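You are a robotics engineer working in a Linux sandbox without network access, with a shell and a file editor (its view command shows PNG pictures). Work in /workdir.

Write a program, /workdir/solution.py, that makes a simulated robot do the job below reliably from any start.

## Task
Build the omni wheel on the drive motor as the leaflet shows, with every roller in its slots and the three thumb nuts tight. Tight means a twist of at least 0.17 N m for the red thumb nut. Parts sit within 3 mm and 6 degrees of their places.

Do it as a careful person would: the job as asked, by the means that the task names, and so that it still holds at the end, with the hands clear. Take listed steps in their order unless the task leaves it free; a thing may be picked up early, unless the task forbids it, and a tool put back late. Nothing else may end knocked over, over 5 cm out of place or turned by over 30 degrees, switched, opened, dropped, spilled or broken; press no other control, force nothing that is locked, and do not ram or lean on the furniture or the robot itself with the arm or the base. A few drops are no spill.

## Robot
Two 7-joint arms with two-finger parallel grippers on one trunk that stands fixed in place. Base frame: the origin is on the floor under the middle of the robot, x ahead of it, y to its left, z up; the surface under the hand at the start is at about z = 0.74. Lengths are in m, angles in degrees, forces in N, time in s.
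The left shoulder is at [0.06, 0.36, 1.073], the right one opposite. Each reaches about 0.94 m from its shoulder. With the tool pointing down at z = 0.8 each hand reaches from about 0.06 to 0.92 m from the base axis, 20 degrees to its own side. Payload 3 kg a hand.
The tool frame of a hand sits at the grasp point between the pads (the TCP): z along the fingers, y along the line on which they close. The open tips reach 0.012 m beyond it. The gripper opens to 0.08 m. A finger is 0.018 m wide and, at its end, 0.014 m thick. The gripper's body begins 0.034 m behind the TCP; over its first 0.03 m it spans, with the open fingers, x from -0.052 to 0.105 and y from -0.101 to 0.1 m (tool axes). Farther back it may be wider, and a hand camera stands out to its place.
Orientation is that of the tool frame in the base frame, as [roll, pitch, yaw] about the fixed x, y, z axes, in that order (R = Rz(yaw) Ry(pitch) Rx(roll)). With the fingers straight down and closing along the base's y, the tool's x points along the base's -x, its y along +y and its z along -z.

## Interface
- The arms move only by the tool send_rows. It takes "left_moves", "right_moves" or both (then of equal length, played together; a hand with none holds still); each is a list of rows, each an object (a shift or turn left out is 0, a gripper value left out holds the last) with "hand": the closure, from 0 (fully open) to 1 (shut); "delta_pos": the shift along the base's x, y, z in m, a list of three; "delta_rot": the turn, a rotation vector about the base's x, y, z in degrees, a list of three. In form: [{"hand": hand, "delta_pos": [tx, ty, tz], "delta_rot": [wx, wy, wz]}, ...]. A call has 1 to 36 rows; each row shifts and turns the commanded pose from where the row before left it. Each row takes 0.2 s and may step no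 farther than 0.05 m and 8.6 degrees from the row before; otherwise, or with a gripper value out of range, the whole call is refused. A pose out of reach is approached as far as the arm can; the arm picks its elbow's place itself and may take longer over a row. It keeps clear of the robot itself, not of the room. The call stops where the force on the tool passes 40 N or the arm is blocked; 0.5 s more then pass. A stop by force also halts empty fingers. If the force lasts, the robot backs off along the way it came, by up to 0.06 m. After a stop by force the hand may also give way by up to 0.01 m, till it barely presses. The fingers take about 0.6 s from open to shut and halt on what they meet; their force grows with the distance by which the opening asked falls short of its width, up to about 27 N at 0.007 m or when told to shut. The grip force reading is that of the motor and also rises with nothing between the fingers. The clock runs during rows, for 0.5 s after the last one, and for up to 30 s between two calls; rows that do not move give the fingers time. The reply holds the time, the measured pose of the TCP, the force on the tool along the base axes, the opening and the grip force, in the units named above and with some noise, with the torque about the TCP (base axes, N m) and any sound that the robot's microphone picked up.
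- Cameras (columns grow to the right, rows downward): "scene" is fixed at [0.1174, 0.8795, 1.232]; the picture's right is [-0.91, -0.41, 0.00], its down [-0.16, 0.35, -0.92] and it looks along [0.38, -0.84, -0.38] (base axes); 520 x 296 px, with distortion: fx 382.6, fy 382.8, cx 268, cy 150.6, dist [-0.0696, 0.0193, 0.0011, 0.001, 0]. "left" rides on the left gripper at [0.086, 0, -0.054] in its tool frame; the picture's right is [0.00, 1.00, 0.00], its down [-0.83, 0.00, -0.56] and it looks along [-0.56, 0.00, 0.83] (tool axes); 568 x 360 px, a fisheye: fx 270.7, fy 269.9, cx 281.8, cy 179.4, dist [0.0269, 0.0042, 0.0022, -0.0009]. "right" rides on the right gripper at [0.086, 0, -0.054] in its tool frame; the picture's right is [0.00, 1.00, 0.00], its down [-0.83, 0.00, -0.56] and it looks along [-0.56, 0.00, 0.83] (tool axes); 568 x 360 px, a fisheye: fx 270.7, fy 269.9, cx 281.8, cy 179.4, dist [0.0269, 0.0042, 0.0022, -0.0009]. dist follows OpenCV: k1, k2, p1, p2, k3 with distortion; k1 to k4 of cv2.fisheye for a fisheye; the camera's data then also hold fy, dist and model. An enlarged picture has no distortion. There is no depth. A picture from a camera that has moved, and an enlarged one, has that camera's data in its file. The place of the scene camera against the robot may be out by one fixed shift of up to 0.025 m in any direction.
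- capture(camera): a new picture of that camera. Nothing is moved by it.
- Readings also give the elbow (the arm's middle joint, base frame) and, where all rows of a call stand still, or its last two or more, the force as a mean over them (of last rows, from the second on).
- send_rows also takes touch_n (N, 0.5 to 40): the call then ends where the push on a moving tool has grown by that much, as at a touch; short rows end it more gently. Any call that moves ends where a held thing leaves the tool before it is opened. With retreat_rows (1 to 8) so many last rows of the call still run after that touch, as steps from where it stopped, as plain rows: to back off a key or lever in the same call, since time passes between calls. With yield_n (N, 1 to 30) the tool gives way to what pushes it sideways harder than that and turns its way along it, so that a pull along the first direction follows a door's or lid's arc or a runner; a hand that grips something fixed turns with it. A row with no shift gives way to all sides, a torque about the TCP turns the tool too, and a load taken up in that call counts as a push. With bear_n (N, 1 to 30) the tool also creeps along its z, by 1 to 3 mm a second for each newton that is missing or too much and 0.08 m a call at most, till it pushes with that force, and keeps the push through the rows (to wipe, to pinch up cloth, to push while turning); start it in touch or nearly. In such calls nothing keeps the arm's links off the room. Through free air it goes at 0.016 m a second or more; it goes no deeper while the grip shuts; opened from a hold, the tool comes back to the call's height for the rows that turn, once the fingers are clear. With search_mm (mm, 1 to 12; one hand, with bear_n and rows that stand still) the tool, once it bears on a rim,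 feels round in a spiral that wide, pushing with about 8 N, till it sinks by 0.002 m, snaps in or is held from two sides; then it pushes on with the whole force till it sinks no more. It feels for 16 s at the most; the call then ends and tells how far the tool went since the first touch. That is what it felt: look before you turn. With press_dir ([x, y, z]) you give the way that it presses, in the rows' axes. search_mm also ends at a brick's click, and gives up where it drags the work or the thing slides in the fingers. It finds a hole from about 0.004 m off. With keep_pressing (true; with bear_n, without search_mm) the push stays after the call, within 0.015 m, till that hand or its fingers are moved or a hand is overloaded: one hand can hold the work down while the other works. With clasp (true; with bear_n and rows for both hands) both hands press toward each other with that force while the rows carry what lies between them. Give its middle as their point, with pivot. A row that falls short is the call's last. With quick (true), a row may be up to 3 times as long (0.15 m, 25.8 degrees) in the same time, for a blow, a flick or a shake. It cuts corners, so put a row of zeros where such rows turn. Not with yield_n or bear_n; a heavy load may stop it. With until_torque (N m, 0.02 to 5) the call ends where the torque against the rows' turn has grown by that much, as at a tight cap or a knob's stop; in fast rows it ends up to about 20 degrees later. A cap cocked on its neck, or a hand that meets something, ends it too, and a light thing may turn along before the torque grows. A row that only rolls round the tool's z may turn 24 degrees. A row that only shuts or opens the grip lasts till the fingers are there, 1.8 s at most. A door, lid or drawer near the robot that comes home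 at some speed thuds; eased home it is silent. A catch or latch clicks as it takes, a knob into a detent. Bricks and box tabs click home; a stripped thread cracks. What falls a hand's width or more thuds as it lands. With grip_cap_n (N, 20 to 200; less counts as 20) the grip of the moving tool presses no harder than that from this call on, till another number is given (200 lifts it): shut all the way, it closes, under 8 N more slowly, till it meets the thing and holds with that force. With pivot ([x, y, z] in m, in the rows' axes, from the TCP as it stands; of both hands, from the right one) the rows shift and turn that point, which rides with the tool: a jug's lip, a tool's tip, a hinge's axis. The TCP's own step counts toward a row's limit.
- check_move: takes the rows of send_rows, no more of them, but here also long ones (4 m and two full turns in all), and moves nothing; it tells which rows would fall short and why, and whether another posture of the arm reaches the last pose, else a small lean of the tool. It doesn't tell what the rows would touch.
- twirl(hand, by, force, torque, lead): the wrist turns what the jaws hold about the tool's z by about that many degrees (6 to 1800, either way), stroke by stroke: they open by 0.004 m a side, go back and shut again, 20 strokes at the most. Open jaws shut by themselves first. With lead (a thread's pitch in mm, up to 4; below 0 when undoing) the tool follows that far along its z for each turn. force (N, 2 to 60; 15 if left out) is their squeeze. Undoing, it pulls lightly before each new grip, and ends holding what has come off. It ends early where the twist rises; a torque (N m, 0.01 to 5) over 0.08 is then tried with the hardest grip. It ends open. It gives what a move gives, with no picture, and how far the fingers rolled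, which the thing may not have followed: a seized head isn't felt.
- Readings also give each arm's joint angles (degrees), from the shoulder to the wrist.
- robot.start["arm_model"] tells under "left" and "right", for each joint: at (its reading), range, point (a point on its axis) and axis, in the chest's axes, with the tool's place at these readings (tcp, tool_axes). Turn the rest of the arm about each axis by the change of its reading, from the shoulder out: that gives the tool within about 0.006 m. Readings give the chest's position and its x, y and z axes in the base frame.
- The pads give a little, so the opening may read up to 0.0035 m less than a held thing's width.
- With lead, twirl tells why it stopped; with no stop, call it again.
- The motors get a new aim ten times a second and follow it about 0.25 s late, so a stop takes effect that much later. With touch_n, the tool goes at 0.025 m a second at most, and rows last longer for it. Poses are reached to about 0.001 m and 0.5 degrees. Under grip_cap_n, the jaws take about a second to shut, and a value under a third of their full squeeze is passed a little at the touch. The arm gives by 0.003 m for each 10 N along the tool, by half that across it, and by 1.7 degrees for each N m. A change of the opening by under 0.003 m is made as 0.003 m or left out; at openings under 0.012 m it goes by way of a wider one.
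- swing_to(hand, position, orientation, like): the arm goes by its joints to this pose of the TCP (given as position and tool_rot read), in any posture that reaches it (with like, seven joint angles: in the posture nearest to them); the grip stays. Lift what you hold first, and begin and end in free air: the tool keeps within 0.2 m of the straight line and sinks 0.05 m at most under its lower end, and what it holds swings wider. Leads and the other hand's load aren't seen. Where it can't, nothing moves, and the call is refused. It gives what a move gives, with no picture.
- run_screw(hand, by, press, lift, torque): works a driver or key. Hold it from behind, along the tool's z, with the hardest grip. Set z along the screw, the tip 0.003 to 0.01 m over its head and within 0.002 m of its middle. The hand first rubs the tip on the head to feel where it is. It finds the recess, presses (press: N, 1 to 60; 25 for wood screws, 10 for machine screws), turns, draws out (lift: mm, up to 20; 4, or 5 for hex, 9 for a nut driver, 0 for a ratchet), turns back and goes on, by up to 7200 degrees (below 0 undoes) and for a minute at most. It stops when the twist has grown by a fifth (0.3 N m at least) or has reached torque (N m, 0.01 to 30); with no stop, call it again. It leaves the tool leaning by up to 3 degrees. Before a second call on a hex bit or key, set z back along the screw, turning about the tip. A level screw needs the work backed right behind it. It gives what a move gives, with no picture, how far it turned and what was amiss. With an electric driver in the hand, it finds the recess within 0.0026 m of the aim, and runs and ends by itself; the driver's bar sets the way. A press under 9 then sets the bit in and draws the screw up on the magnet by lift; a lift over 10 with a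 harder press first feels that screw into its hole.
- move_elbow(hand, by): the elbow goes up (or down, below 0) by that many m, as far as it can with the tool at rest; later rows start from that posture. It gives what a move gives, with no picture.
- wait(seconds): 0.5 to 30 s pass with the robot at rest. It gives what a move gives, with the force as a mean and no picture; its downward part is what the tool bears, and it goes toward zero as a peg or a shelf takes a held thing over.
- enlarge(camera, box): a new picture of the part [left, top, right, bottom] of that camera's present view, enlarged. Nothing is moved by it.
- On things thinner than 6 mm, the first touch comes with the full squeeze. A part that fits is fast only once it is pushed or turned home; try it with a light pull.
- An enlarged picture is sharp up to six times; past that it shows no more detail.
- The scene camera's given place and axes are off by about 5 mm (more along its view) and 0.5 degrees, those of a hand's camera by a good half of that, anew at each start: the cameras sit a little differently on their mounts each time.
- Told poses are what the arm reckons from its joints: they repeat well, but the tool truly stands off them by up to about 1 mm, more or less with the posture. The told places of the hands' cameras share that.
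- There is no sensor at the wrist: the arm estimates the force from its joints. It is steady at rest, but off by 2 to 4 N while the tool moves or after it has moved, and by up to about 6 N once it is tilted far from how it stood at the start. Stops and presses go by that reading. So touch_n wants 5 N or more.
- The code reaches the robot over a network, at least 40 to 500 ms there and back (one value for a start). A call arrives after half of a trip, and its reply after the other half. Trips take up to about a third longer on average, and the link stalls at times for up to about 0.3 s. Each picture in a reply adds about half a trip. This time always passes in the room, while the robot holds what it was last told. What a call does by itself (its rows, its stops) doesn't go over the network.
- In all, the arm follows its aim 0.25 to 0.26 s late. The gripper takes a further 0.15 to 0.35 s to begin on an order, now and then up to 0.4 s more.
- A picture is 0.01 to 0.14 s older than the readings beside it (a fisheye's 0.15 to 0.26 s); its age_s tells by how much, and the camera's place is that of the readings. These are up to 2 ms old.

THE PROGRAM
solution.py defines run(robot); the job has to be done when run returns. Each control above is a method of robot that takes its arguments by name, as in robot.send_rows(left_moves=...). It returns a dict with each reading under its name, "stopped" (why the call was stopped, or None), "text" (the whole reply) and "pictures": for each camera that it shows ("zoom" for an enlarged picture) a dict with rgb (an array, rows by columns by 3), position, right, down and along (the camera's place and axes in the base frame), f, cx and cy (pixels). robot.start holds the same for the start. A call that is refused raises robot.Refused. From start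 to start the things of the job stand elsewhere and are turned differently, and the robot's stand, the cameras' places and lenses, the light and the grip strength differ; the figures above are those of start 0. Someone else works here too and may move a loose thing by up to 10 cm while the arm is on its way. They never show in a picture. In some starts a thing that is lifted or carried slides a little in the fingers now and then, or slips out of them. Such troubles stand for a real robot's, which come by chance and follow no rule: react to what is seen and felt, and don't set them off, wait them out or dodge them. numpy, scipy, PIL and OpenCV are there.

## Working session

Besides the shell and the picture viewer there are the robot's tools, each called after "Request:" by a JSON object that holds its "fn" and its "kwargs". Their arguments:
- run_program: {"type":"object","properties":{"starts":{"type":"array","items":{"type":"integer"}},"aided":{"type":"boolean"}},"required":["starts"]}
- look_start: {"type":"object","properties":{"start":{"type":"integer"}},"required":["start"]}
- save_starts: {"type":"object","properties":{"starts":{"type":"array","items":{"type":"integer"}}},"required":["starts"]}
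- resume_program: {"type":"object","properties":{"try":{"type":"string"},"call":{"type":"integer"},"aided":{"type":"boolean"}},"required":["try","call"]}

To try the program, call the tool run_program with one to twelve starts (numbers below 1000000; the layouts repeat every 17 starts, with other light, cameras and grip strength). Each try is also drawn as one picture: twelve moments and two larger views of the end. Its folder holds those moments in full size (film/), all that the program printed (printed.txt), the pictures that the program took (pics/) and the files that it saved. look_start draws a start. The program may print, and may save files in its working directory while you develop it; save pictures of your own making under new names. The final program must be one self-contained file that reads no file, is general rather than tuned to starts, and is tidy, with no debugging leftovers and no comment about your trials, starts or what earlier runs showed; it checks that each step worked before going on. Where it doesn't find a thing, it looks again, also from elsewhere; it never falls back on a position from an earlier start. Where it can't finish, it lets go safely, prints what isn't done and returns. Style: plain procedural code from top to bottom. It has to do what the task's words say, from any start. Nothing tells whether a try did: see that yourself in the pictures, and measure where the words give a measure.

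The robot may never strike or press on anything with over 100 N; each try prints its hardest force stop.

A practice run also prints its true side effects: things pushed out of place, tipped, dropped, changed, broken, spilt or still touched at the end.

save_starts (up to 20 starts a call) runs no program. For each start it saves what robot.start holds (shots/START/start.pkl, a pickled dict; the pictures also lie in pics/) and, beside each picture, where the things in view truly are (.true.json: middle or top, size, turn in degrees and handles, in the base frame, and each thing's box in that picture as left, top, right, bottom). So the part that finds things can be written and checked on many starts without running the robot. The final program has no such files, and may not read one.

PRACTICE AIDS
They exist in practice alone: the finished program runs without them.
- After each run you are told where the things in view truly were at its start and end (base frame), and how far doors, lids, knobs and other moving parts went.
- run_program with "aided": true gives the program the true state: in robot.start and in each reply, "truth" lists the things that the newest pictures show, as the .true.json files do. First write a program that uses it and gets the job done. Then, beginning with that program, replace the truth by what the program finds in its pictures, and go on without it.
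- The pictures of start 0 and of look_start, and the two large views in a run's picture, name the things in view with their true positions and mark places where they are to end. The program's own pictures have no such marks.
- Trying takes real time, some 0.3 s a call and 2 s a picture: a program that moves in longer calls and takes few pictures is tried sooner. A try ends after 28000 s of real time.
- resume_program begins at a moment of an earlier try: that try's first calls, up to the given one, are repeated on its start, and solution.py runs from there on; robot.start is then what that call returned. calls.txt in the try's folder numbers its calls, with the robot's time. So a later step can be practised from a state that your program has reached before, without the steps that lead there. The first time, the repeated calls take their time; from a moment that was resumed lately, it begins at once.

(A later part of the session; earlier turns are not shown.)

```bash
cd /workdir; cat src/40_scene.py src/50_planning.py
```

```text
# ---------------------------------------------------------------- what is known of the table

SHAPES = (ORANGE, GREY, WHITE, RING, ROLLER, NUT, BUSH)
MOTOR_CLOUDS = ([box((-0.065, 0.065), (-0.065, 0.065), (0.0, BASE_TOP), 0.01), drum(0.04, BASE_TOP, FLANGE_TOP),
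                 drum(0.008, FLANGE_TOP, SHAFT_TOP)] + [drum(0.003, FLANGE_TOP, STUD_TOP, stud) for stud in STUDS])


def is_flat(shape):
    return "edges" in shape


def cloud_of(thing):
    return placed(thing["pose"], thing["shape"]["cloud"])


def seat_of(part):
    """The place of a part of the wheel, in the base frame."""
    return compose(state["motor"], part["pose"])


def mounted():
    return [part for part in state["parts"] if part["on"]]


def loose(shape):
    return [thing for thing in state["things"] if thing["shape"] is shape]


def forget(thing):
    state["things"] = [other for other in state["things"] if other is not thing]


def on_wheel(pose):
    return pose[0][2] > TABLE + FLANGE_TOP


def lacking(shape):
    """How many things of a shape are still to be mounted but not known to lie anywhere."""
    return max(0, sum(part["shape"] is shape and not part["on"] for part in state["parts"]) - len(loose(shape)))


def fixed_clouds(parts=None):
    """The leaflet, the motor and the parts on it: those that are mounted unless others are named."""
    if not state["motor"]:
        return []
    return ([placed(state["leaflet"], LEAFLET_CLOUD)] + [placed(state["motor"], cloud) for cloud in MOTOR_CLOUDS]
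            + [placed(state["motor"], cloud_of(part)) for part in parts or mounted()])


def obstacles(without=None):
    columns = [drum(0.085, TABLE, shoulder(arm)[2] + 0.08, shoulder(arm)) for arm in HANDS]
    return np.vstack(columns + fixed_clouds() + [cloud_of(thing) for thing in state["things"] if thing is not without])


def standing_over(z):
    """What may hide something at this height from the cameras."""
    return [np.maximum(cloud, [-9, -9, z]) for cloud in fixed_clouds() if cloud[:, 2].max() > z + 0.003]


def take_note(view):
    """Brings the list of loose things up to date with a picture."""
    size = view["image"].shape[0]
    for shape in SHAPES:
        if not loose(shape) and not lacking(shape):
            continue
        hiding = standing_over(TABLE + shape["height"]) + fixed_clouds()[:1]
        if shape is NUT or shape is BUSH:
            hiding += [cloud_of(thing) for thing in loose(ORANGE)]
        poses = (find_flat if is_flat(shape) else find_small)(view, shape, hiding)
        seen = unhidden(view, hiding)
        for thing in loose(shape):
            replaced = any(is_flat(shape) or apart(pose[0], thing["pose"][0]) < 0.016 for pose in poses)
            if replaced or sample(seen, np.clip(project(view, cloud_of(thing)), 0, size)).all():
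                forget(thing)
        state["things"] += [{"shape": shape, "pose": pose} for pose in poses]


def note_bare_table(view):
    """Keeps the places that show nothing but table top, as spots to set things aside."""
    grain = 0.005
    centre, half = footprint(view, TABLE)
    image, seen, places = plan_of(view, centre, half, grain, ())
    shares = image / (image.sum(2, keepdims=True) + 1)
    wood = (np.abs(shares - WOOD / WOOD.sum()).sum(2) < 0.09) & (image.sum(2) > 0.6 * WOOD.sum()) & (seen > 0)
    bare = cv2.erode(wood.astype(np.uint8), np.ones((17, 17), np.uint8), borderValue=0)
    state["bare"] += list(places[::6, ::6][bare[::6, ::6] > 0])


def overview(hand, x, y, height=0.58, far=0.34):
    """A picture of the table from high over a place."""
    frame = rot_y(22) @ DOWN
    travel(hand, (np.array([x, y, TABLE + height]) - frame @ MOUNT[0], frame))
    set_fingers(hand, 0.08)
    return look(hand, box((x - 0.28, x + far), (y - 0.3, y + 0.3), (TABLE, TABLE)))


def look_down(point, distance, radius, hands=HANDS, yaws=range(-180, 180, 30)):
    """A picture of the surroundings of a point from nearly straight above, and the hand that took it."""
    hand = travel_to_any([viewpoint(point, distance, yaw, 20, 8) for yaw in yaws], hands)
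    set_fingers(hand, 0.08)
    return look(hand, circle(radius, point[2], 12, point)), hand


def survey():
    """Looks over the whole table."""
    for hand, y in (("left", 0.42), ("right", 0.03), ("right", -0.33)):
        view = overview(hand, 0.44, y)
        take_note(view)
        note_bare_table(view)


def search():
    """Looks for the things that are lacking: where the last trouble was, over the whole table, then place by place."""
    motor = state["motor"][0]
    places = [state["trouble at"], None] + [motor + 0.13 * direction(angle) for angle in (0, 90, 180, 270)]
    places += [(x, y) for x, sign in ((0.62, 1), (0.36, -1)) for y in sign * np.linspace(-0.55, 0.55, 6)]
    for place in places[0 if state["bare"] else 1:]:
        if not any(lacking(shape) for shape in SHAPES):
            break
        try:
            if place is None:
                survey()
            else:
                take_note(look_down(np.r_[place[:2], TABLE], 0.36, 0.19)[0])
        except Trouble as trouble:
            recover(trouble)
    state["unfound"] = sum(lacking(shape) for shape in SHAPES)


def find_motor_and_leaflet():
    for x, y, height in ((0.44, 0.05, 0.58), (0.5, -0.05, 0.52), (0.4, 0.12, 0.5), (0.46, -0.15, 0.58)):
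        view = overview("right", x, y, height, 0.5)
        leaflet = find_leaflet(view)
        motor = leaflet and find_motor(view, [placed(leaflet, LEAFLET_CLOUD)])
        if motor:
            state.update(leaflet=leaflet, motor=motor)
            return
    raise Trouble("the motor and the leaflet were not found")


def calibrate(hand):
    """Finds how the camera sits on this hand, and the motor's place, from four views of the motor."""
    motor = state["motor"]
    middle, yaws = motor[0] + 0.07 * UP, np.arange(-180, 180, 15)
    joints, awkward = postures(hand, [viewpoint(middle, 0.25, yaw, 0, 27) for yaw in yaws])
    spin, views = 25 * (len(state["failed"]) % 3), []
    for wrist, tilt in ((40, 0), (-45, 0), (-130, 0), (-90, 28)):
        yaw = yaws[np.argmin(np.abs(joints[:, 6] - wrist - spin) + 100 * awkward)]
        travel(hand, viewpoint(middle, 0.25, yaw, tilt, 27 - 0.6 * tilt))
        views.append(look(hand, motor[0] + np.vstack([circle(0.092, 0, 12), circle(0.035, STUD_TOP, 12)])))
    options = [[match_pose(view, MOTOR, motor, (angle - 2, angle, angle + 2)) for view in views] for angle in (0, 90, 180, 270)]
    best = max(options, key=lambda option: sum(score for score, _ in option))
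    poses = [fit(view, MOTOR, guess, (0.003, 0.005, 0.4, 2))[0] for view, (_, guess) in zip(views, best)]
    correction, motor, quality = solve_mount(views, poses)
    if quality < 0.45:
        raise Trouble("the %s camera's views of the motor do not agree" % hand)
    state["mount"][hand], state["motor"] = correction, motor
    state["calibrated"].append(hand)


# ---------------------------------------------------------------- choosing grips

HOVER = 0.11
NUT_GAP = 0.034


def hold(grip, width, gap, penalty=0.0, mounts=True):
    """A way to hold a thing: the tool's pose in the thing's frame, the width between the pads and the opening around it."""
    return {"held": inverse(grip), "width": width, "gap": gap, "penalty": penalty, "mounts": mounts}


def from_above(tip, tilt):
    """A tool pose, leaning away from its camera by a tilt, whose lowest fingertip corner is as deep as this point."""
    frame = rot_y(tilt) @ DOWN
    return np.array(tip) + 0.009 * abs(np.sin(np.radians(tilt))) * UP - FINGERTIP * frame[:, 2], frame


def plate_holds(shape, depth, tilts):
    """The pads wedge into two gaps, between the hub and the arms that flank the gap between them."""
    return [hold(compose((np.zeros(3), rot_z(shape["gaps_at"])),
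                         from_above((0.034 - 0.003 * np.tan(np.radians(tilt)), 0, -depth), tilt)), 0.072, 0.08, tilt / 60)
            for tilt in tilts]


def spins(step):
    return [(rot_z(angle), 0.0) for angle in range(0, 360, step)]


# drop: how far over its place a thing may be let go. turns: the turns that leave it as it is, each with a cost.
END_GRIP = (np.array([-FINGERTIP - AXLE_RADIUS - 0.0012, 0, 0]), rot_y(90) @ rot_z(90))
GREY.update(drop=0.002, turns=spins(60), holds=plate_holds(GREY, 0.0105, (14, 24)))
ORANGE.update(drop=0.002, turns=spins(60), holds=plate_holds(ORANGE, 0.012, (0, 14, 24)))
WHITE.update(drop=0.011, turns=spins(60), holds=plate_holds(WHITE, 0.0065, (0, 10)))
RING.update(drop=0.003, turns=spins(60),
            holds=[hold(compose((np.zeros(3), rot_z(angle)), from_above((0, 0, -0.0055), tilt)), 0.078, 0.08, abs(tilt) / 60)
                   for angle in (0, 30) for tilt in (0, 15, -15, 30)])
BUSH.update(drop=0.032, turns=spins(15),
            holds=[hold(from_above((0, 0, -0.009 - tilt / 8000), tilt), 2 * BUSH_RADIUS, 0.036, tilt / 60, tilt < 20)
                   for tilt in (0, 8, 15, 30, 42)])
NUT.update(drop=0.002, turns=spins(15),
           holds=[hold(from_above((0, 0, -0.0115 - abs(tilt) / 20000), tilt), 0.024, NUT_GAP, abs(tilt) / 40, tilt < 30)
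                  for tilt in (0, 7, 15, -12, 24, -24, 36)])
ROLLER.update(drop=0.004,
              turns=[(rot_x(flip) @ rot_z(lean), abs(lean) / 50) for flip in (0, 180) for lean in (0, 8, -8, 18, -18, 30, -30)],
              holds=[hold(END_GRIP, 2 * ROLLER_HALF, 0.046)]
              + [hold(compose((np.zeros(3), rot_y(-90)), from_above((0, 0, -0.004 - abs(tilt) / 10000), tilt)),
                      2 * ROLLER_RADIUS, 0.034, abs(tilt) / 60, False) for tilt in (0, 10, -10, 20, -20, 32)])


def tool_at(pose, held):
    """The tool's pose that has a held thing at this pose."""
    return compose(pose, inverse(held))


def backed(pose, distance):
    return pose[0] - distance * pose[1][:, 2], pose[1]


def variants(shape, pose):
    return [((pose[0], pose[1] @ frame), penalty) for frame, penalty in shape["turns"]]


def least_costly(costs, extra):
    """The lowest sum of a cost and its dearer extra, which is worked out only where it can matter; and its number."""
    best = (np.inf, None)
    for number in np.argsort(costs):
        if costs[number] >= best[0]:
            break
        total = costs[number] + extra(number)
        if total < best[0]:
            best = (total, number)
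    return best


def best_pick(hand, thing, way, cloud):
    """Cost of the best pick of a thing with this hold, and the thing's pose turned to suit it."""
    options = variants(thing["shape"], thing["pose"])
    poses = [tool_at(pose, way["held"]) for pose, _ in options]
    costs = reach_costs(hand, poses, [backed(pose, HOVER) for pose in poses]) + [penalty for _, penalty in options]
    screens = cloud[cloud[:, 2] > max(TABLE + 0.05, thing["pose"][0][2] + 0.06)]

    def cramped(number):
        room = clearance(poses[number], way["gap"], cloud)
        hover = backed(poses[number], HOVER)
        if room < 0.002 or clearance(hover, way["gap"], cloud) < 0.02:
            return np.inf
        eye = placed(hover, MOUNT[0])
        ray = eye - thing["pose"][0]
        beside = screens - thing["pose"][0] - np.outer(np.clip((screens[:, 2] - thing["pose"][0][2]) / ray[2], 0, 1), ray)
        hidden = np.linalg.norm(beside, axis=1).min() < 0.015
        return np.inf if hidden else max(0.0, 1 - room / 0.004) + 0.3 * max(0.0, 1 - room / 0.012)

    cost, number = least_costly(costs, cramped)
    return cost, number is not None and options[number][0]


def release_height(pose, gap, cloud, most):
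    """How far over a pose the hand has to stay to be clear of everything; infinite if that is more than the most."""
    height = 0.0
    while height <= most:
        room = clearance(raised(pose, height), gap, cloud)
        if room >= 0.0008:
            return height
        height += max(0.0003, 0.0008 - room)
    return np.inf


def best_seat(hand, shape, way, seats, cloud):
    """Cost of the best way to set a thing with this hold on one of the seats, its pose there, and that seat's number."""
    options = [(pose, penalty, number) for number, seat in enumerate(seats) for pose, penalty in variants(shape, seat)]
    poses = [tool_at(pose, way["held"]) for pose, _, _ in options]
    costs = reach_costs(hand, poses, [raised(pose, 0.1) for pose in poses]) + [option[1] for option in options]
    leaflet = fixed_clouds()[0]

    def cramped(number):
        near_leaflet = clearance(raised(poses[number], 0.02), way["gap"], leaflet) < 0.018
        return np.inf if near_leaflet else 60 * release_height(poses[number], way["gap"], cloud, shape["drop"])

    cost, number = least_costly(costs, cramped)
    return (cost,) + ((None, None) if number is None else options[number][::2])


def plan(things, seats, mounting):
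    """The best hand, thing and hold with which to bring one of these like things to one of the seats, or None."""
    best, seatings = None, {}
    for thing in things:
        cloud = obstacles(thing)
        for hand in HANDS:
            for kind, way in enumerate(thing["shape"]["holds"]):
                if mounting and not way["mounts"]:
                    continue
                if (hand, kind) not in seatings:
                    seatings[hand, kind] = best_seat(hand, thing["shape"], way, seats, cloud)[0]
                cost = (seatings[hand, kind] - 0.6 * parked(hand) + way["penalty"] - 3 * on_wheel(thing["pose"])
                        + 10 * min(0.19, apart(thing["pose"][0], state["motor"][0])))
                if cost < (best["cost"] if best else np.inf):
                    pick_cost, pose = best_pick(hand, thing, way, cloud)
                    if cost + pick_cost < (best["cost"] if best else np.inf):
                        best = {"cost": cost + pick_cost, "hand": hand, "thing": thing, "way": way, "pose": pose,
                                "tries": 2 * mounting}
    return best


def spare_seats(shape, near):
    """Poses on the bare table, close to a place, where a thing is out of the way and easy to take again."""
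    radius = np.linalg.norm(shape["cloud"][:, :2], axis=1).max() if is_flat(shape) else AXLE_HALF
    cloud = obstacles()
    spots = [spot for spot in state["bare"] if 0.3 < spot[0] < 0.7 and abs(spot[1]) < 0.6
             and apart(spot, state["motor"][0]) > 0.18 + radius and placed(inverse(state["leaflet"]), spot)[0] < -0.07 - radius]
    rooms = [np.linalg.norm(cloud[:, :2] - spot[:2], axis=1).min() - radius for spot in spots]
    costs = [apart(spot, near) + 12 * max(0.0, 0.035 - room) if room > 0.008 else np.inf for spot, room in zip(spots, rooms)]
    frames = [rot_z(angle) @ rot_y(90) for angle in (0, 60, 120)] if shape is ROLLER else [np.eye(3)]
    return [(spots[number] + shape["height"] * UP, frame)
            for number in np.argsort(costs)[:12:3] if np.isfinite(costs[number]) for frame in frames]


def trapped(thing):
    """Whether the finished wheel would leave no easy way to take this loose thing."""
    cloud = np.vstack(fixed_clouds(state["parts"]) + [obstacles(thing)])
    return (apart(thing["pose"][0], state["motor"][0]) < 0.19
            and all(best_pick(hand, thing, way, cloud)[0] + way["penalty"] - 0.6 * parked(hand) > 1.2
                    for way in thing["shape"]["holds"] for hand in HANDS))


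def in_the_way(shape):
    """The loose things that have to be moved aside before one of this shape is mounted."""
    others = [thing for thing in state["things"] if thing["shape"] is not shape]
    found = [thing for thing in others if on_wheel(thing["pose"]) or (shape is GREY and trapped(thing))]
    for plate in loose(shape) if is_flat(shape) else ():
        radius = np.linalg.norm(shape["cloud"][:, :2], axis=1).max()
        found += [thing for thing in others if not is_flat(thing["shape"])
                  and np.linalg.norm((cloud_of(thing) - plate["pose"][0])[:, :2], axis=1).min() < radius]
    return found


def choices(parts):
    """Picks that bring one of these like parts nearer to its place, the most fitting first; None for those that fail."""
    shape = parts[0]["shape"]
    neighbours = [thing for thing in state["things"] if thing["shape"] is not shape
                  and any(apart(thing["pose"][0], other["pose"][0]) < 0.12 for other in loose(shape))]
    for thing in in_the_way(shape) + [None] + loose(shape) + neighbours:
        if thing is None:
            yield plan(loose(shape), [seat_of(part) for part in parts], True)
        else:
            seats = spare_seats(thing["shape"], thing["pose"][0])
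            yield seats and plan([thing], seats, False)
```

```bash
cd /workdir; cat src/60_handling.py src/70_steps.py; cat dev/hooks.py; cat tmp/lg.sh
```

```text
# ---------------------------------------------------------------- picking and setting down

def around(shape, pose, margin=0.012):
    """The corners of a box around a thing, to frame a picture."""
    cloud = placed(pose, shape["cloud"])
    return box(*zip(cloud.min(0) - [margin, margin, 0], cloud.max(0) + [margin, margin, 0]))


def refit(view, shape, guess, spread, reach):
    """A close fit that leaves out what the motor and its parts hide."""
    return fit_closely(view, shape, guess, spread, reach, standing_over(placed(guess, shape["cloud"])[:, 2].max()))


def locate(hand, thing, reach):
    """Takes a picture of a loose thing and sets its pose right; forgets it if it is not there."""
    shape = thing["shape"]
    view = look(hand, around(shape, thing["pose"]))
    pose, quality = refit(view, shape, thing["pose"], (0.004, 0.004, shape["sway"], 8), reach)
    if quality < 0.6:
        forget(thing)
        raise Trouble("the %s is not where it was" % shape["name"])
    thing["pose"] = pose


def pick(choice):
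    """Takes a loose thing in the chosen way and lifts it."""
    hand, thing, way = choice["hand"], choice["thing"], choice["way"]
    shape = thing["shape"]
    thing["pose"] = choice["pose"]
    travel(hand, backed(tool_at(thing["pose"], way["held"]), HOVER))
    set_fingers(hand, way["gap"])
    for distance, reach in ((0.035, 0.006), (0.0, 0.002)):
        locate(hand, thing, reach)
        grip = tool_at(thing["pose"], way["held"])
        if clearance(grip, way["gap"], obstacles(thing)) < 0.0005:
            raise Trouble("there is no room to grip the %s that way" % shape["name"])
        if move(hand, backed(grip, distance), 0.015) if distance else feel(hand, grip):
            forget(thing)
            raise Trouble("the fingers met something over the %s" % shape["name"])
    settle(hand, grip)
    width = set_fingers(hand, 0.0)
    forget(thing)
    if not -0.005 < width - way["width"] < 0.004:
        set_fingers(hand, max(way["gap"], min(0.08, width + 0.008)))
        raise Trouble("the grip on the %s closed to %.1f mm" % (shape["name"], 1000 * width))
    state["load"][hand] = {"shape": shape, "held": compose(inverse(tool(hand)), thing["pose"]), "way": way, "width": width,
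                           "tries": choice["tries"]}
    move(hand, raised(tool(hand), 0.008), 0.004)
    check_load(hand)
    if on_wheel(thing["pose"]):
        rise(hand)
    else:
        move(hand, backed(raised(grip, 0.008), HOVER))
    check_load(hand)
    if is_flat(shape) and abs(thing["pose"][0][2] - shape["height"] - TABLE) < 0.003:
        state["bare"].append(np.r_[thing["pose"][0][:2], TABLE])


def check_load(hand):
    load = state["load"][hand]
    if opening(hand) < load["width"] - 0.004:
        raise Trouble("the %s slipped out of the fingers" % load["shape"]["name"])


def measure_load(hand, more=()):
    """Sees how the thing lies in the fingers. The picture shows more points too, and is returned."""
    load = state["load"][hand]
    view = look(hand, np.vstack([around(load["shape"], compose(tool(hand), load["held"]), 0.004), *more]))
    check_load(hand)
    pose, quality = fit_closely(view, load["shape"], compose(view["tool"], load["held"]), (0.002, 0.002, 4, 3), 0.003)
    if quality < 0.55:
        raise Trouble("the %s is not seen well in the fingers" % load["shape"]["name"])
    load["held"] = compose(inverse(view["tool"]), pose)
    return view


def let_go(hand, pose):
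    """Opens the fingers and draws them up. The load becomes a loose thing at this pose, which is returned."""
    load = state["load"][hand]
    set_fingers(hand, load["way"]["gap"])
    thing = {"shape": load["shape"], "pose": pose}
    state["load"][hand] = None
    state["things"].append(thing)
    move(hand, raised(tool(hand), 0.012), 0.006)
    move(hand, raised(tool(hand), 0.075))
    return thing


def set_aside(hand):
    """Sets the load down on a bare spot of the table."""
    load = state["load"][hand]
    seats = spare_seats(load["shape"], tool(hand)[0])
    seat = seats and best_seat(hand, load["shape"], load["way"], seats, obstacles())[1]
    if not seat:
        raise Trouble("no place was found to set the %s down" % load["shape"]["name"])
    travel(hand, raised(tool_at(seat, load["way"]["held"]), 0.1))
    if load["tries"] == 0:
        load["tries"] -= 1
        measure_load(hand)
    goal = tool_at(seat, load["held"])
    if not move(hand, raised(goal, 0.03), 0.015):
        feel(hand, raised(goal, min(0.02, release_height(goal, load["way"]["gap"], obstacles(), 0.02))), 6)
    check_load(hand)
    locate(hand, let_go(hand, seat), 0.006)


# ---------------------------------------------------------------- the wheel

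NUT_STARTED = 0.1422
NUT_TWIST = 0.23


def wheel_parts():
    """The parts in the leaflet's order, with their places in the motor's frame. Like parts share a step."""
    z = FLANGE_TOP
    steps = [(BUSH, [((z + BUSH_HEIGHT) * UP, np.eye(3))])]
    for shape in (GREY, ORANGE, WHITE, RING):
        z += shape["height"]
        steps.append((shape, [(z * UP, np.eye(3))]))
        if shape is GREY or shape is ORANGE:
            steps.append((ROLLER, [(ROLLER_CIRCLE * direction(angle) + (z - POCKET_SINK) * UP, rot_z(angle + 90) @ rot_y(90))
                                   for angle in shape["gaps_at"] + 60 * np.arange(6)]))
    steps.append((NUT, [(stud + NUT_STARTED * UP, np.eye(3)) for stud in STUDS]))
    return [{"shape": shape, "pose": pose, "step": step, "on": False, "turned": False, "tightened": 0}
            for step, (shape, poses) in enumerate(steps) for pose in poses]


def next_parts():
    """The parts of the first step that is not complete."""
    missing = [part for part in state["parts"] if not part["on"]]
    return [part for part in missing if part["step"] == missing[0]["step"]]


def top_plate():
    """The uppermost plate or ring on the motor, or else the motor itself."""
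    bare = {"shape": MOTOR, "pose": (np.zeros(3), np.eye(3)), "step": -1}
    return ([bare] + [part for part in mounted() if is_flat(part["shape"])])[-1]


def shift_motor(part, pose):
    """Takes the motor to stand where a part of it is seen at this pose."""
    state["motor"] = (np.r_[pose[0][:2], TABLE], rot_z(heading((pose[1] @ part["pose"][1].T)[:, 0])))


def track(view, hiding=()):
    """Follows the motor, which may slide on the table, by its uppermost plate. Tells whether that is in its place."""
    plate = top_plate()
    guess = seat_of(plate)
    covers = fixed_clouds()[1 + len(MOTOR_CLOUDS):] if plate["shape"] is MOTOR else standing_over(guess[0][2])
    pose, quality = fit_closely(view, plate["shape"], guess, (0.002, 0.001, 0.4, 1.5), 0.003, covers + list(hiding))
    found = quality > 0.55 and abs(pose[0][2] - guess[0][2]) < 0.003
    if found:
        shift_motor(plate, pose)
    return found


def inspect(view, part):
    """Whether a part is seen in its place, and its pose if it is seen there or near."""
    shape, seat = part["shape"], seat_of(part)
    pose, quality = refit(view, shape, seat, (0.002, 0.003, 3, 3), 0.004)
    if quality < 0.65:
        return False, None
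    sideways, height, lean = (0.004, 0.002, 1.5) if is_flat(shape) else (0.002, 0.003, 5.0)
    return (apart(pose[0], seat[0]) < sideways and abs(pose[0][2] - seat[0][2]) < height
            and lean_of(seat[1].T @ pose[1][:, 2]) < lean), pose


def check_wheel(hands=HANDS):
    """Finds the motor anew and sees which of the small parts over its uppermost plate are in their places."""
    plate = top_plate()
    unsure = [part for part in state["parts"] if part["step"] == plate["step"] + 1 and not is_flat(part["shape"])]
    yaws, sightings = np.arange(-180, 180, 30), []
    for _ in range(3):
        centre = state["motor"][0] + max(FLANGE_TOP, plate["pose"][0][2]) * UP
        view, hand = look_down(centre, 0.2, 0.09, hands, yaws)
        yaws = yaws[np.abs(wrap(yaws - heading(-view["tool"][1][:, 0]))) > 40]
        if not track(view):
            wide = look_down(centre, 0.38, 0.2, (hand,))[0]
            score, pose = match_pose(wide, plate["shape"], seat_of(plate), np.arange(-28, 29, 2))
            if score > 0.3:
                shift_motor(plate, pose)
            continue
        sightings = [(part, *inspect(view, part)) for part in unsure]
        for part, seated, _ in sightings:
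            if seated:
                record(part, True)
        unsure = [part for part, seated, pose in sightings if not seated and (pose or part["on"])]
        if not unsure:
            state["doubt"] = False
            return
    if not sightings:
        raise Trouble("the motor was not found again")
    for part, seated, pose in sightings:
        if not seated and not part["turned"]:
            record(part, False, pose)
    state["doubt"] = False
    raise Trouble("a %s is not in its place" % unsure[0]["shape"]["name"])


def record(part, seated, pose=None):
    """Notes that a part is in its place, or that it is loose at a pose near it, or that it is not there."""
    part["on"] = seated
    for thing in loose(part["shape"]):
        if on_wheel(thing["pose"]) and apart(thing["pose"][0], seat_of(part)[0]) < 0.02:
            forget(thing)
    if pose and not seated:
        state["things"].append({"shape": part["shape"], "pose": pose})


def lower(hand, seat, entry):
    """Brings the load down onto its seat, which it begins to enter this far above, as far as the hand has room."""
    load = state["load"][hand]
    move(hand, raised(tool_at(seat, load["held"]), entry + 0.016), 0.012)
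    measure_load(hand)
    goal = tool_at(seat, load["held"])
    drop = release_height(goal, load["way"]["gap"], obstacles(), load["shape"]["drop"] + 0.004)
    if not np.isfinite(drop):
        raise Trouble("the hand has no room to put the %s on" % load["shape"]["name"])
    if not feel(hand, raised(goal, entry + 0.004)):
        settle(hand, raised(goal, entry + 0.004))
    for size in (0.0, 0.0012, 0.002, 0.002):
        if size:
            wiggle(hand, seat[0], size)
        feel(hand, raised(goal, drop))
        check_load(hand)
        short = tool(hand)[0][2] - goal[0][2] - drop
        if short < 0.002:
            return
    if short > 0.0035:
        raise Trouble("the %s does not go down" % load["shape"]["name"])


def press_home(hand, pose):
    """Works a plate that hangs on the rollers' ends down, with the open fingers on either side of its hub."""
    travel_to_any([(pose[0] + 0.05 * UP, rot_z(heading(pose[1][:, 0]) + angle) @ DOWN) for angle in range(30, 360, 60)], (hand,))
    set_fingers(hand, 0.072)
    goal = (np.r_[pose[0][:2], pose[0][2] + FINGERTIP - 0.009], tool(hand)[1])
    for size in (0.001, 0.002):
        feel(hand, goal)
        wiggle(hand, pose[0], size)
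    feel(hand, goal)
    move(hand, raised(tool(hand), 0.1))


def put_on(hand, parts):
    """Mounts the load as one of these like parts and sees that it is in its place."""
    load = state["load"][hand]
    shape = load["shape"]
    load["tries"] -= 1
    _, seat, number = best_seat(hand, shape, load["way"], [seat_of(part) for part in parts], obstacles())
    if not seat:
        raise Trouble("no way was found to mount the %s" % shape["name"])
    part, place = parts[number], compose(inverse(state["motor"]), seat)
    entry = 0.016 if shape is ROLLER else STUD_TOP + shape["height"] - place[0][2]
    travel(hand, raised(tool_at(seat, load["way"]["held"]), max(entry + 0.035, STUD_TOP + 0.04 - place[0][2])))
    state["doubt"] = True
    below = [] if is_flat(shape) else [placed(seat_of(top_plate()), 0.8 * top_plate()["shape"]["cloud"])]
    view = measure_load(hand, below)
    if below and not track(view, [placed(compose(view["tool"], load["held"]), shape["cloud"])]):
        raise Trouble("the motor is not where it was")
    seat = compose(state["motor"], place)
    lower(hand, seat, entry)
    let_go(hand, seat)
    seated, pose = inspect(look(hand, around(shape, seat)), part)
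    record(part, seated, pose or seat)
    if not seated:
        raise Trouble("the %s is not seen in its place" % shape["name"])
    state["doubt"] = False


def seat_plate(part):
    """Looks again at a plate that was not seen in its place, and presses it home if it hangs."""
    for _ in range(3):
        view, hand = look_down(seat_of(part)[0], 0.2, 0.09)
        seated, pose = inspect(view, part)
        if pose:
            record(part, seated, pose)
        if seated or (pose and part["shape"] is GREY):
            break
        if pose:
            press_home(hand, pose)
        else:
            state["failed"].append(state["aim"])
    state["doubt"] = False


def grip_nut(hand, nut):
    """Turns the open hand back, sees where the nut is and takes hold of it."""
    roll(hand, 100 - side(hand) * (joint_angles(hand)[6] + 45), 23.9)
    guess = seat_of(nut)
    pose, quality = fit_closely(look(hand, around(NUT, guess)), NUT, guess, (0.003, 0.003, 1, 8), 0.003)
    if quality < 0.65:
        raise Trouble("the nut is not seen on its stud")
    state["motor"] = (state["motor"][0] + (pose[0] - guess[0]) * [1, 1, 0], state["motor"][1])
    nut["pose"] = (np.r_[nut["pose"][0][:2], pose[0][2] - TABLE], nut["pose"][1])
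    grip = (pose[0], rot_z(heading(-tool(hand)[1][:, 0])) @ DOWN)
    if feel(hand, grip) if tool(hand)[0][2] - pose[0][2] > 0.005 else move(hand, grip):
        raise Trouble("the fingers met something over the nut")
    if abs(set_fingers(hand, 0.0) - 0.0235) > 0.003:
        raise Trouble("the fingers did not close on the nut")


def tighten(nut):
    """Screws a nut down stroke by stroke, until two strokes in a row meet the full twist at once."""
    hand = travel_to_any([(seat_of(nut)[0] + 0.045 * UP, rot_z(yaw) @ DOWN) for yaw in range(-180, 180, 30)])
    set_fingers(hand, NUT_GAP)
    state["doubt"] = True
    firm = 0
    for _ in range(24):
        try:
            grip_nut(hand, nut)
            nut["turned"] = True
            if nut["pose"][0][2] > top_plate()["pose"][0][2] + NUT_HEIGHT + 0.0013:
                roll(hand, -190, 23.9, 0.001)
            else:
                firm = firm + 1 if roll(hand, -42, 6, until_torque=NUT_TWIST) else 0
                roll(hand, -140, 15, until_torque=0.4)
        finally:
            set_fingers(hand, NUT_GAP)
        if firm == 2:
            nut["tightened"] += 1
            state["doubt"] = False
            move(hand, raised(tool(hand), 0.06), 0.012)
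            return
    raise Trouble("the nut does not get tight")


# ---------------------------------------------------------------- the job

def fetch(parts):
    """Picks up one of these like parts, or else a thing that has to be moved aside first."""
    shape = parts[0]["shape"]
    if lacking(shape) == len(parts) or sum(lacking(other) for other in SHAPES) > state["unfound"]:
        search()
    choice = next(filter(None, choices(parts)), None)
    if not choice:
        state["doubt"] = True
        raise Trouble("no %s was found that a hand can take" % shape["name"])
    if choice["tries"] and is_flat(shape) and not on_wheel(choice["pose"]):
        check_wheel((choice["hand"],))
    pick(choice)


def advance():
    """Does the next piece of work; tells whether the job is done."""
    parts = next_parts()
    holders = [hand for hand in HANDS if state["load"][hand]]
    slack = [part for part in mounted() if part["shape"] is NUT and part["tightened"] < (1 if parts else 2)]
    covered = parts and is_flat(parts[0]["shape"]) and any(on_wheel(thing["pose"]) for thing in loose(parts[0]["shape"]))
    if len(state["calibrated"]) < 2:
        if not state["calibrated"] or state["failed"]:
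            find_motor_and_leaflet()
        calibrate("left" if state["calibrated"] else "right")
    elif holders and state["load"][holders[0]]["tries"] > 0:
        put_on(holders[0], parts)
    elif holders:
        set_aside(holders[0])
    elif state["doubt"] and covered:
        seat_plate(parts[0])
    elif state["doubt"]:
        check_wheel()
    elif slack:
        tighten(slack[0])
    elif parts:
        fetch(parts)
    else:
        check_wheel()
        return True
    return False


def recover(trouble):
    """Remembers which aim failed, sees what the hands still hold and lifts them clear."""
    print("Trying again:", trouble)
    state["failed"].append(state["aim"])
    state["trouble at"] = tool(state["aim"][0])[0]
    for hand in HANDS:
        load = state["load"][hand]
        if load and opening(hand) < load["width"] - 0.004:
            state["load"][hand] = None
        rise(hand)


def withdraw():
    """Sets down what the hands still hold and takes them away from the work."""
    for hand in HANDS:
        for _ in range(4):
            try:
                if state["load"][hand]:
                    set_aside(hand)
                park(hand)
                break
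            except Trouble as trouble:
                recover(trouble)


def progress():
    return len(state["calibrated"]) + sum(part["on"] + part["tightened"] for part in state["parts"])


def run(robot):
    state.update({"robot": robot, "reading": robot.start, "mount": {hand: np.zeros(6) for hand in HANDS}, "calibrated": [],
                  "motor": None, "leaflet": None, "parts": wheel_parts(), "things": [], "bare": [], "unfound": 0,
                  "load": {hand: None for hand in HANDS}, "doubt": False, "failed": [], "trouble at": None})
    state["aim"] = ("right", tool("right"))
    rows = [{"delta_pos": [0.0, 0.0, 0.04]}] * 4
    command("send_rows", left_moves=rows, right_moves=rows)
    work()


def work():
    done, best, idle = False, 0, 0
    while not done and idle < 40:
        try:
            done = advance()
        except Trouble as trouble:
            recover(trouble)
        idle += 1
        if progress() > best:
            best, idle, state["failed"] = progress(), 0, []
    withdraw()
    if not done:
        undone = [part["shape"]["name"] + (" (not tight)" if part["on"] else "") for part in state["parts"]
                  if not part["on"] or (part["shape"] is NUT and not part["tightened"])]
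        print("Not done:", ", ".join(undone) or "the last check of the wheel")


import pickle as _pk, os as _os, base64 as _b64, zlib as _z, time as _t
np.set_printoptions(precision=1, suppress=True, linewidth=200)
_n = [0]; _calls = [0]; _log = open('log.txt', 'w')
def say(*a):
    _log.write('%6.1f c%d ' % (state['reading']['time_s'], _calls[0]) + ' '.join(map(str, a)) + '\n'); _log.flush()
_print = print
def print(*a):
    say('TROUBLE', *a)
    if a[0].startswith('Not done'): _print('Not done')
def _wrap(name):
    def deco(f):
        old = globals()[name]
        globals()[name] = lambda *a, **k: f(old, *a, **k)
    return deco
def _rel(p, q):
    return '%s mm %s deg' % ((p[0] - q[0]) * 1000, Rotation.from_matrix(p[1] @ q[1].T).as_rotvec(degrees=True))
@_wrap('look')
def _(old, hand, points):
    v = old(hand, points); _calls[0] += 1
    d = dict(v); d['image'] = np.clip(np.round(v['image']), 0, 255).astype(np.uint8); d['side'] = hand; d['time'] = state['reading']['time_s']
    d['opening'] = opening(hand); d['mount'] = state['mount'][hand].copy(); d['points'] = np.asarray(points); d['state'] = _snap(False)
    d['image'] = cv2.imencode('.jpg', d['image'], [cv2.IMWRITE_JPEG_QUALITY, 97, cv2.IMWRITE_JPEG_SAMPLING_FACTOR, cv2.IMWRITE_JPEG_SAMPLING_FACTOR_444])[1]
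    d['hand'] = []
    _pk.dump(d, open('v%03d.pkl' % _n[0], 'wb')); v['n'] = _n[0]; _n[0] += 1
    return v
@_wrap('command')
def _(old, name, **k):
    r = old(name, **k)
    _calls[0] += 1
    extra = ' / '.join(l for l in r['text'].split('\n') if not l.startswith(('left', 'right', 'chest', 'time_s', 'stopped')))
    if (r['stopped'] and 'until_torque' not in k and 'touch_n' not in k) or extra.strip() or (r['stopped'] and 'touch_n' in k and 'changed by' not in r['stopped']):
        say('  !', name, (r['stopped'] or '')[:200], '|', extra[:200])
    return r
@_wrap('fit_closely')
def _(old, view, shape, guess, *a, **k):
    p, q = old(view, shape, guess, *a, **k)
    say('  fit v%s %s q=%.2f' % (view.get('n'), shape['name'], q), _rel(p, guess))
    _pk.dump((shape['name'], guess, p, q), open('f%03d.pkl' % view.get('n'), 'ab'))
    return p, q
@_wrap('take_note')
def _(old, view):
    old(view)
    say('note v%d' % view['n'], 'lacking', [(s['colour'], lacking(s)) for s in SHAPES if lacking(s)], 'loose', len(state['things']))
@_wrap('feel')
def _(old, hand, pose, *a, **k):
    r = old(hand, pose, *a, **k); say('  feel', 'TOUCH' if r else '', _rel(tool(hand), pose), 'F', state['reading'][hand + '_wrist_force']); return r
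@_wrap('set_fingers')
def _(old, hand, w):
    r = old(hand, w)
    if w == 0: say('  shut', r, state['reading'][hand + '_gripper_force'], state['reading'][hand + '_wrist_force'])
    return r
@_wrap('pick')
def _(old, c):
    g = tool_at(c['pose'], c['way']['held'])
    say('PICK' if c['tries'] else 'PICK-ASIDE', c['thing']['shape']['name'], c['hand'], 'cost %.2f' % c['cost'], c['pose'][0] * 1000, 'd %.0f' % (1000 * apart(c['pose'][0], state['motor'][0])), 'lean %.0f yaw %.0f' % (lean_of(g[1][:, 2]), heading(-g[1][:, 0])), 'w', c['way']['width'], postures(c['hand'], [g])[0][0].round())
    return old(c)
@_wrap('lower')
def _(old, hand, seat, entry):
    try: old(hand, seat, entry)
    finally: l = state['load'][hand]; say('  lowered', 'load-seat', _rel(compose(tool(hand), l['held']), seat), 'held', _rel(l['held'], l['way']['held']))
@_wrap('roll')
def _(old, hand, angle, *a, **k):
    q = joint_angles(hand)[6]; r = old(hand, angle, *a, **k)
    if k: say('  roll', angle, k, 'STOP' if r else 'free', 'turned %.0f' % abs(joint_angles(hand)[6] - q))
    return r
@_wrap('grip_nut')
def _(old, hand, nut):
    old(hand, nut); say('  nut z %.1f' % (1000 * nut['pose'][0][2]), hand, joint_angles(hand).round())
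@_wrap('calibrate')
def _(old, h):
    old(h); say('CAL', h, state['mount'][h][:3] * 1000, np.degrees(state['mount'][h][3:]), state['motor'][0] * 1000, '%.1f' % heading(state['motor'][1][:, 0]))
for _name in ('wiggle', 'press_home', 'check_wheel', 'seat_plate', 'tighten', 'set_aside', 'search', 'withdraw'):
    def _f(old, *a, _name=_name, **k):
        say(_name.upper()); return old(*a, **k)
    _wrap(_name)(_f)
@_wrap('advance')
def _(old):
    _pk.dump(_snap(), open('c%04d.pkl' % _calls[0], 'wb'))
    r = old()
    if r: say('DONE', state['motor'][0] * 1000, '%.1f' % heading(state['motor'][1][:, 0]))
    return r
@_wrap('run')
def _(old, robot):
    try:
        if 'BLOB' in globals(): restore(robot, BLOB, CALLS); work()
        else: old(robot)
    except Exception:
        import traceback; say('CRASH', traceback.format_exc()); _print('crash')
_SH = {s['name']: s for s in SHAPES}
def _conv(x, to):
    if isinstance(x, dict):
        if to and x.get('name') in _SH and 'outline' in x: return '@' + x['name']
        return {k: _conv(v, to) for k, v in x.items()}
    if isinstance(x, list): return [_conv(v, to) for v in x]
    if not to and isinstance(x, str) and x.startswith('@'): return _SH[x[1:]]
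    return x
def _snap(full=True):
    s = _conv({k: v for k, v in state.items() if k not in ('robot', 'reading') and (full or k != 'bare')}, True)
    if full:
        st = state['robot'].start
        s['_start'] = {k: st[k] for k in ('arm_model', 'chest position', 'chest axes')}
        s['_start']['pictures'] = {h: dict(st['pictures'][h], rgb=np.zeros(st['pictures'][h]['rgb'].shape[:2] + (0,))) for h in HANDS}
        s['_reading'] = {k: v for k, v in state['reading'].items() if k not in ('pictures', 'truth')}
    return s
def restore(robot, blob, calls):
    s = _conv(_pk.loads(_z.decompress(_b64.b64decode(blob))), False); s.pop('_reading')
    reading = dict(robot.start); robot.start.update(s.pop('_start')); _calls[0] = calls
    state.update(s, robot=robot, reading=reading)
    command('wait', seconds=0.5)
#!/bin/sh
# events out of the ordinary
for d in /workdir/runs/$1*; do echo "== $(basename $d) picks $(grep -c 'PICK' $d/log.txt) grip $(grep -m1 shut $d/log.txt | awk '{print $5}') wiggles $(grep -c WIGGLE $d/log.txt) strokes $(grep -c 'nut z' $d/log.txt)"
grep -E "ASIDE [a-z]|TROUBLE|CRASH|!|PRESS_HOME|DONE|${2:-zzzz}" $d/log.txt | sed -E 's/the force on the tool changed by.*/touch/; s/ star plate//; s/blue roller/roller/; s/  +/ /g; s/Trying again: //; s/(ASIDE .* d [0-9]+ lean [0-9]+).*/\1/' | cut -c1-${3:-150} | head -${4:-25}; done
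```

```bash
cd /workdir; tmp/lg.sh 019 zzzz 170 40
```

```text
== 019_start17 picks 20 grip 32.3 wiggles 12 strokes 48
 149.7 c83 TROUBLE the brass bush does not go down
 644.1 c501 TROUBLE the roller is not seen well in the fingers
 747.4 c583 TROUBLE the white is not seen in its place
 750.9 c587 PRESS_HOME
1192.4 c927 TROUBLE the red thumb nut is not seen in its place
1439.8 c1114 TROUBLE a red thumb nut is not in its place
1453.8 c1126 DONE [415.3 -53.6 740. ] 173.0
== 019_start20 picks 34 grip 21.2 wiggles 6 strokes 49
 97.8 c52 TROUBLE swing_to was refused: it found no way there; nothing moved
 97.8 c52 TROUBLE swing_to was refused: it found no way there; nothing moved
 97.8 c52 TROUBLE swing_to was refused: it found no way there; nothing moved
 97.8 c52 TROUBLE swing_to was refused: it found no way there; nothing moved
 97.8 c52 TROUBLE swing_to was refused: it found no way there; nothing moved
 97.8 c52 TROUBLE swing_to was refused: it found no way there; nothing moved
 97.8 c52 TROUBLE swing_to was refused: it found no way there; nothing moved
 148.0 c80 TROUBLE the brass bush does not go down
 167.5 c97 PICK-ASIDE red thumb nut right cost 1.62 [576.9 11. 756.2] d 122 lean 7
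 178.6 c104 TROUBLE the red thumb nut is not where it was
 185.4 c109 PICK-ASIDE red thumb nut right cost 1.34 [557.8 80.6 756. ] d 121 lean 0
 573.5 c432 TROUBLE swing_to was refused: it found no way there; nothing moved
 573.5 c432 TROUBLE swing_to was refused: it found no way there; nothing moved
 573.5 c432 TROUBLE swing_to was refused: it found no way there; nothing moved
 607.9 c460 TROUBLE swing_to was refused: it found no way there; nothing moved
 753.3 c576 ! send_rows stopped in row 4 (left hand): the held thing left the tool; the commanded pose is now the measured one | 
 753.3 c576 TROUBLE the white slipped out of the fingers
 800.1 c615 TROUBLE the white is not seen in its place
 803.5 c619 PRESS_HOME
1502.6 c1142 TROUBLE a red thumb nut is not in its place
1515.9 c1154 TROUBLE a red thumb nut is not in its place
1531.4 c1166 DONE [455.4 13.4 740. ] -93.0
== 019_start22 picks 23 grip 27.3 wiggles 3 strokes 50
 185.5 c103 PICK-ASIDE roller right cost 1.18 [339.8 26.9 752.5] d 86 lean 0
 609.5 c433 TROUBLE swing_to was refused: it found no way there; nothing moved
 732.0 c527 PICK-ASIDE roller right cost 1.87 [433.7 -75.8 752.5] d 134 lean 10
 860.3 c620 TROUBLE the white is not seen in its place
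 864.0 c624 PRESS_HOME
1630.8 c1160 DONE [420.7 56.6 740. ] -90.7
== 019_start26 picks 24 grip 42.1 wiggles 2 strokes 48
 136.6 c80 TROUBLE the brass bush is not seen in its place
 141.9 c84 PICK-ASIDE roller right cost 1.72 [419.5 -16.7 752.5] d 150 lean 0
 178.8 c110 PICK-ASIDE roller right cost 1.08 [553.7 -21.4 752.5] d 79 lean 8
 223.1 c142 TROUBLE swing_to was refused: it found no way there; nothing moved
 228.2 c147 TROUBLE swing_to was refused: it found no way there; nothing moved
1469.2 c1094 TROUBLE a red thumb nut is not in its place
1484.5 c1106 TROUBLE a red thumb nut is not in its place
1501.6 c1118 TROUBLE a red thumb nut is not in its place
1522.4 c1130 TROUBLE a red thumb nut is not in its place
1553.1 c1147 TROUBLE a red thumb nut is not in its place
1569.6 c1159 TROUBLE a red thumb nut is not in its place
1588.8 c1171 DONE [550.5 57.7 740. ] -77.7
```

```bash
cd /workdir; sed -n '/PICK brass/,/PICK grey/p' runs/019_start17/log.txt | cut -c1-200; echo; sed -n '/PICK brass/,/PICK-ASIDE red/p' runs/019_start20/log.txt | cut -c1-200 | tail -48
```

```text
  94.8 c54 PICK brass bush right cost 1.69 [ 368.  -183.3  784.8] d 141 lean 15 yaw 31 w 0.0248 [ 30.  13.   0. 153.  -2.  29.   1.]
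 109.1 c58   fit v12 brass bush q=0.95 [ 0.1 -0.6 -0.4] mm [0.7 0.5 0.1] deg
 112.5 c61   fit v13 brass bush q=0.99 [ 0.  -0.3  0.8] mm [ 0. -0. -3.] deg
 115.1 c62   feel  [-0.7 -1.   0.1] mm [-0.1 -0.3  0. ] deg F [-0.8, -0.6, 0.2]
 117.0 c64   shut 0.0242 32.3 [0.0, -0.7, -0.2]
 122.1 c69   fit v14 brass bush q=0.91 [-0.1 -0.1 -0.4] mm [ 0.1 -0.1 -4.6] deg
 122.1 c69   fit v14 drive motor q=0.78 [ 0.1 -0.7  0.5] mm [-0.2  0.3  0.3] deg
 125.2 c72   fit v15 brass bush q=0.98 [ 0.2  0.2 -0.3] mm [-0.1  0.1  0. ] deg
 126.7 c73   feel  [ 0.4 -0.4  0.6] mm [-0.  -0.  -0.1] deg F [0.0, 1.3, -3.2]
 132.1 c77   feel TOUCH [-0.2  0.3 26.8] mm [-0.3 -0.1 -0.1] deg F [-1.3, 0.2, -1.2]
 132.1 c77 WIGGLE
 138.1 c79   feel TOUCH [ 0.3  0.9 22.2] mm [-0.2 -0.5  0.2] deg F [-0.2, 3.7, -2.8]
 138.1 c79 WIGGLE
 143.9 c81   feel TOUCH [ 0.4  0.2 14.9] mm [ 0.4 -0.   0.3] deg F [4.4, 3.3, -9.1]
 143.9 c81 WIGGLE
 149.7 c83   feel TOUCH [-0.4 -0.5  9.6] mm [0.  0.3 0.1] deg F [3.1, 2.4, -6.8]
 149.7 c83   lowered load-seat [-0.4 -0.5  9.6] mm [0.  0.3 0.1] deg held [-0.3 -0.1  0.8] mm [-0.7 -0.2  4.1] deg
 149.7 c83 TROUBLE Trying again: the brass bush does not go down
 155.1 c87   fit v16 brass bush q=0.98 [-0.   0.1 -0.3] mm [ 0.5  1.2 -0. ] deg
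 155.1 c87   fit v16 drive motor q=0.81 [-0.8 -0.7  0.4] mm [ 0.2 -0.1 -1.7] deg
 157.8 c90   fit v17 brass bush q=1.00 [-0.1  0.1  0.3] mm [ 0. -0.  0.] deg
 159.3 c91   feel  [0.1 0.7 0. ] mm [0.  0.2 0.2] deg F [0.1, 1.5, -1.5]
 164.3 c95   feel  [-0.1 -0.6  1.3] mm [-0.1 -0.3 -0.2] deg F [-1.4, 1.1, -2.4]
 164.3 c95   lowered load-seat [-0.1 -0.6 30. ] mm [-0.1 -0.3 -0.2] deg held [-0.1 -0.   0.9] mm [-0.1  0.9  4.2] deg
 168.9 c100   fit v18 brass bush q=0.98 [ 0.3 -0.7 -0. ] mm [ 0.2  0.  -0. ] deg
 168.9 c100 CHECK_WHEEL
 174.2 c104   fit v19 drive motor q=0.83 [-0.2 -0.1  0.4] mm [ 0.2 -0.  -0. ] deg
 174.2 c104   fit v19 brass bush q=0.99 [ 0.1 -0.4 -0.2] mm [ 0.1  0.2 -0. ] deg
 174.2 c104 PICK grey star plate right cost 2.34 [321.5 150.4 752.7] d 224 lean 14 yaw -38 w 0.072 [ 59.  36.   0. 120.  32.  26.  68.]

  88.1 c50 PICK brass bush right cost 1.92 [312.4 324.6 784.6] d 340 lean 0 yaw 72 w 0.0248 [70. 54.  0. 79. -0. 48. -3.]
  97.8 c52 TROUBLE Trying again: swing_to was refused: it found no way there; nothing moved
  97.8 c52 PICK brass bush right cost 1.97 [312.4 324.6 784.6] d 340 lean 0 yaw 27 w 0.0248 [70. 54.  0. 79. -0. 48. 42.]
  97.8 c52 TROUBLE Trying again: swing_to was refused: it found no way there; nothing moved
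  97.8 c52 PICK brass bush right cost 1.97 [312.4 324.6 784.6] d 340 lean 0 yaw 117 w 0.0248 [ 70.  54.   0.  79.  -0.  48. -48.]
  97.8 c52 TROUBLE Trying again: swing_to was refused: it found no way there; nothing moved
  97.8 c52 PICK brass bush right cost 2.02 [312.4 324.6 784.6] d 340 lean 0 yaw -18 w 0.0248 [70. 54.  0. 79. -0. 48. 87.]
  97.8 c52 TROUBLE Trying again: swing_to was refused: it found no way there; nothing moved
  97.8 c52 PICK brass bush right cost 2.02 [312.4 324.6 784.6] d 340 lean 0 yaw 162 w 0.0248 [ 70.  54.   0.  79.  -0.  48. -93.]
  97.8 c52 TROUBLE Trying again: swing_to was refused: it found no way there; nothing moved
  97.8 c52 PICK brass bush right cost 2.07 [312.4 324.6 784.6] d 340 lean 0 yaw -153 w 0.0248 [  70.   54.    0.   79.   -0.   48. -138.]
  97.8 c52 TROUBLE Trying again: swing_to was refused: it found no way there; nothing moved
  97.8 c52 PICK brass bush right cost 2.12 [312.4 324.6 784.6] d 340 lean 0 yaw -108 w 0.0248 [  70.   54.    0.   79.   -0.   48. -183.]
  97.8 c52 TROUBLE Trying again: swing_to was refused: it found no way there; nothing moved
  97.8 c52 PICK brass bush right cost 2.22 [312.4 324.6 784.6] d 340 lean 15 yaw -3 w 0.0248 [67. 58.  0. 71. 16. 59. 60.]
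 106.7 c56   fit v12 brass bush q=0.92 [-1.2 -0.1  2.6] mm [ 0.4 -0.1  4. ] deg
 109.8 c59   fit v13 brass bush q=0.96 [-0.5  0.  -0. ] mm [ 0.  -0.1 -5.7] deg
 112.6 c60   feel  [ 0.1 -0.1 -0. ] mm [ 0.  -0.2  0.3] deg F [2.2, 1.4, -1.5]
 113.7 c61   shut 0.0241 21.2 [2.4, 1.9, -1.3]
 120.2 c66   fit v14 brass bush q=0.98 [ 1.1  0.3 -2.2] mm [-0.1  0.2  0. ] deg
 120.2 c66   fit v14 drive motor q=0.83 [-0.5  0.   0.8] mm [0.1 0.2 0. ] deg
 123.7 c69   fit v15 brass bush q=0.98 [-0.1 -0.   0.2] mm [ 0.1 -0.   0. ] deg
 125.2 c70   feel  [ 0.4 -0.8  0. ] mm [-0.1  0.1  0.1] deg F [2.1, 3.0, -1.6]
 130.7 c74   feel TOUCH [-0.1 -0.3 26.8] mm [-0.2  0.1  0.1] deg F [2.0, 3.4, -0.1]
 130.7 c74 WIGGLE
 136.5 c76   feel TOUCH [-0.2  0.7 25.9] mm [-0.3  0.1 -0.3] deg F [2.9, 3.1, -0.9]
 136.5 c76 WIGGLE
 142.3 c78   feel TOUCH [-0.8  0.6 20.1] mm [ 0.1 -0.2 -0.1] deg F [1.5, 6.2, -4.3]
 142.3 c78 WIGGLE
 148.0 c80   feel TOUCH [-0.9  0.3 16.9] mm [-0.1  0.  -0.1] deg F [1.5, 5.7, -2.7]
 148.0 c80   lowered load-seat [-0.9  0.3 16.9] mm [-0.1  0.  -0.1] deg held [-1.3  0.   1.7] mm [0.  0.3 0.3] deg
 148.0 c80 TROUBLE Trying again: the brass bush does not go down
 153.9 c84   fit v16 brass bush q=0.97 [-0.4  0.4 -0.9] mm [ 0.6 -2.  -0. ] deg
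 153.9 c84   fit v16 drive motor q=0.84 [-0.6 -0.8  0.7] mm [ 0.1 -0.   0.2] deg
 156.4 c87   fit v17 brass bush q=0.98 [-0.1 -0.   0. ] mm [-0.  -0.  -0.5] deg
 158.0 c88   feel  [-1.  -0.  -0.6] mm [ 0.3 -0.1 -0.2] deg F [2.0, 1.3, -2.7]
 163.1 c92   feel  [-0.3 -0.3 -0.3] mm [-0.2  0.3  0.2] deg F [2.9, 0.9, -2.1]
 163.1 c92   lowered load-seat [-0.4 -0.3 27.7] mm [-0.2  0.3  0.2] deg held [-2.2  0.1  2.4] mm [1.7 1.3 1.3] deg
 167.5 c97   fit v18 brass bush q=1.00 [ 0.2 -0.4  1. ] mm [-0.  0. -0.] deg
 167.5 c97 PICK-ASIDE red thumb nut right cost 1.62 [576.9  11.  756.2] d 122 lean 7 yaw 8 w 0.024 [35. 45.  0. 99.  5. 42. 23.]
```

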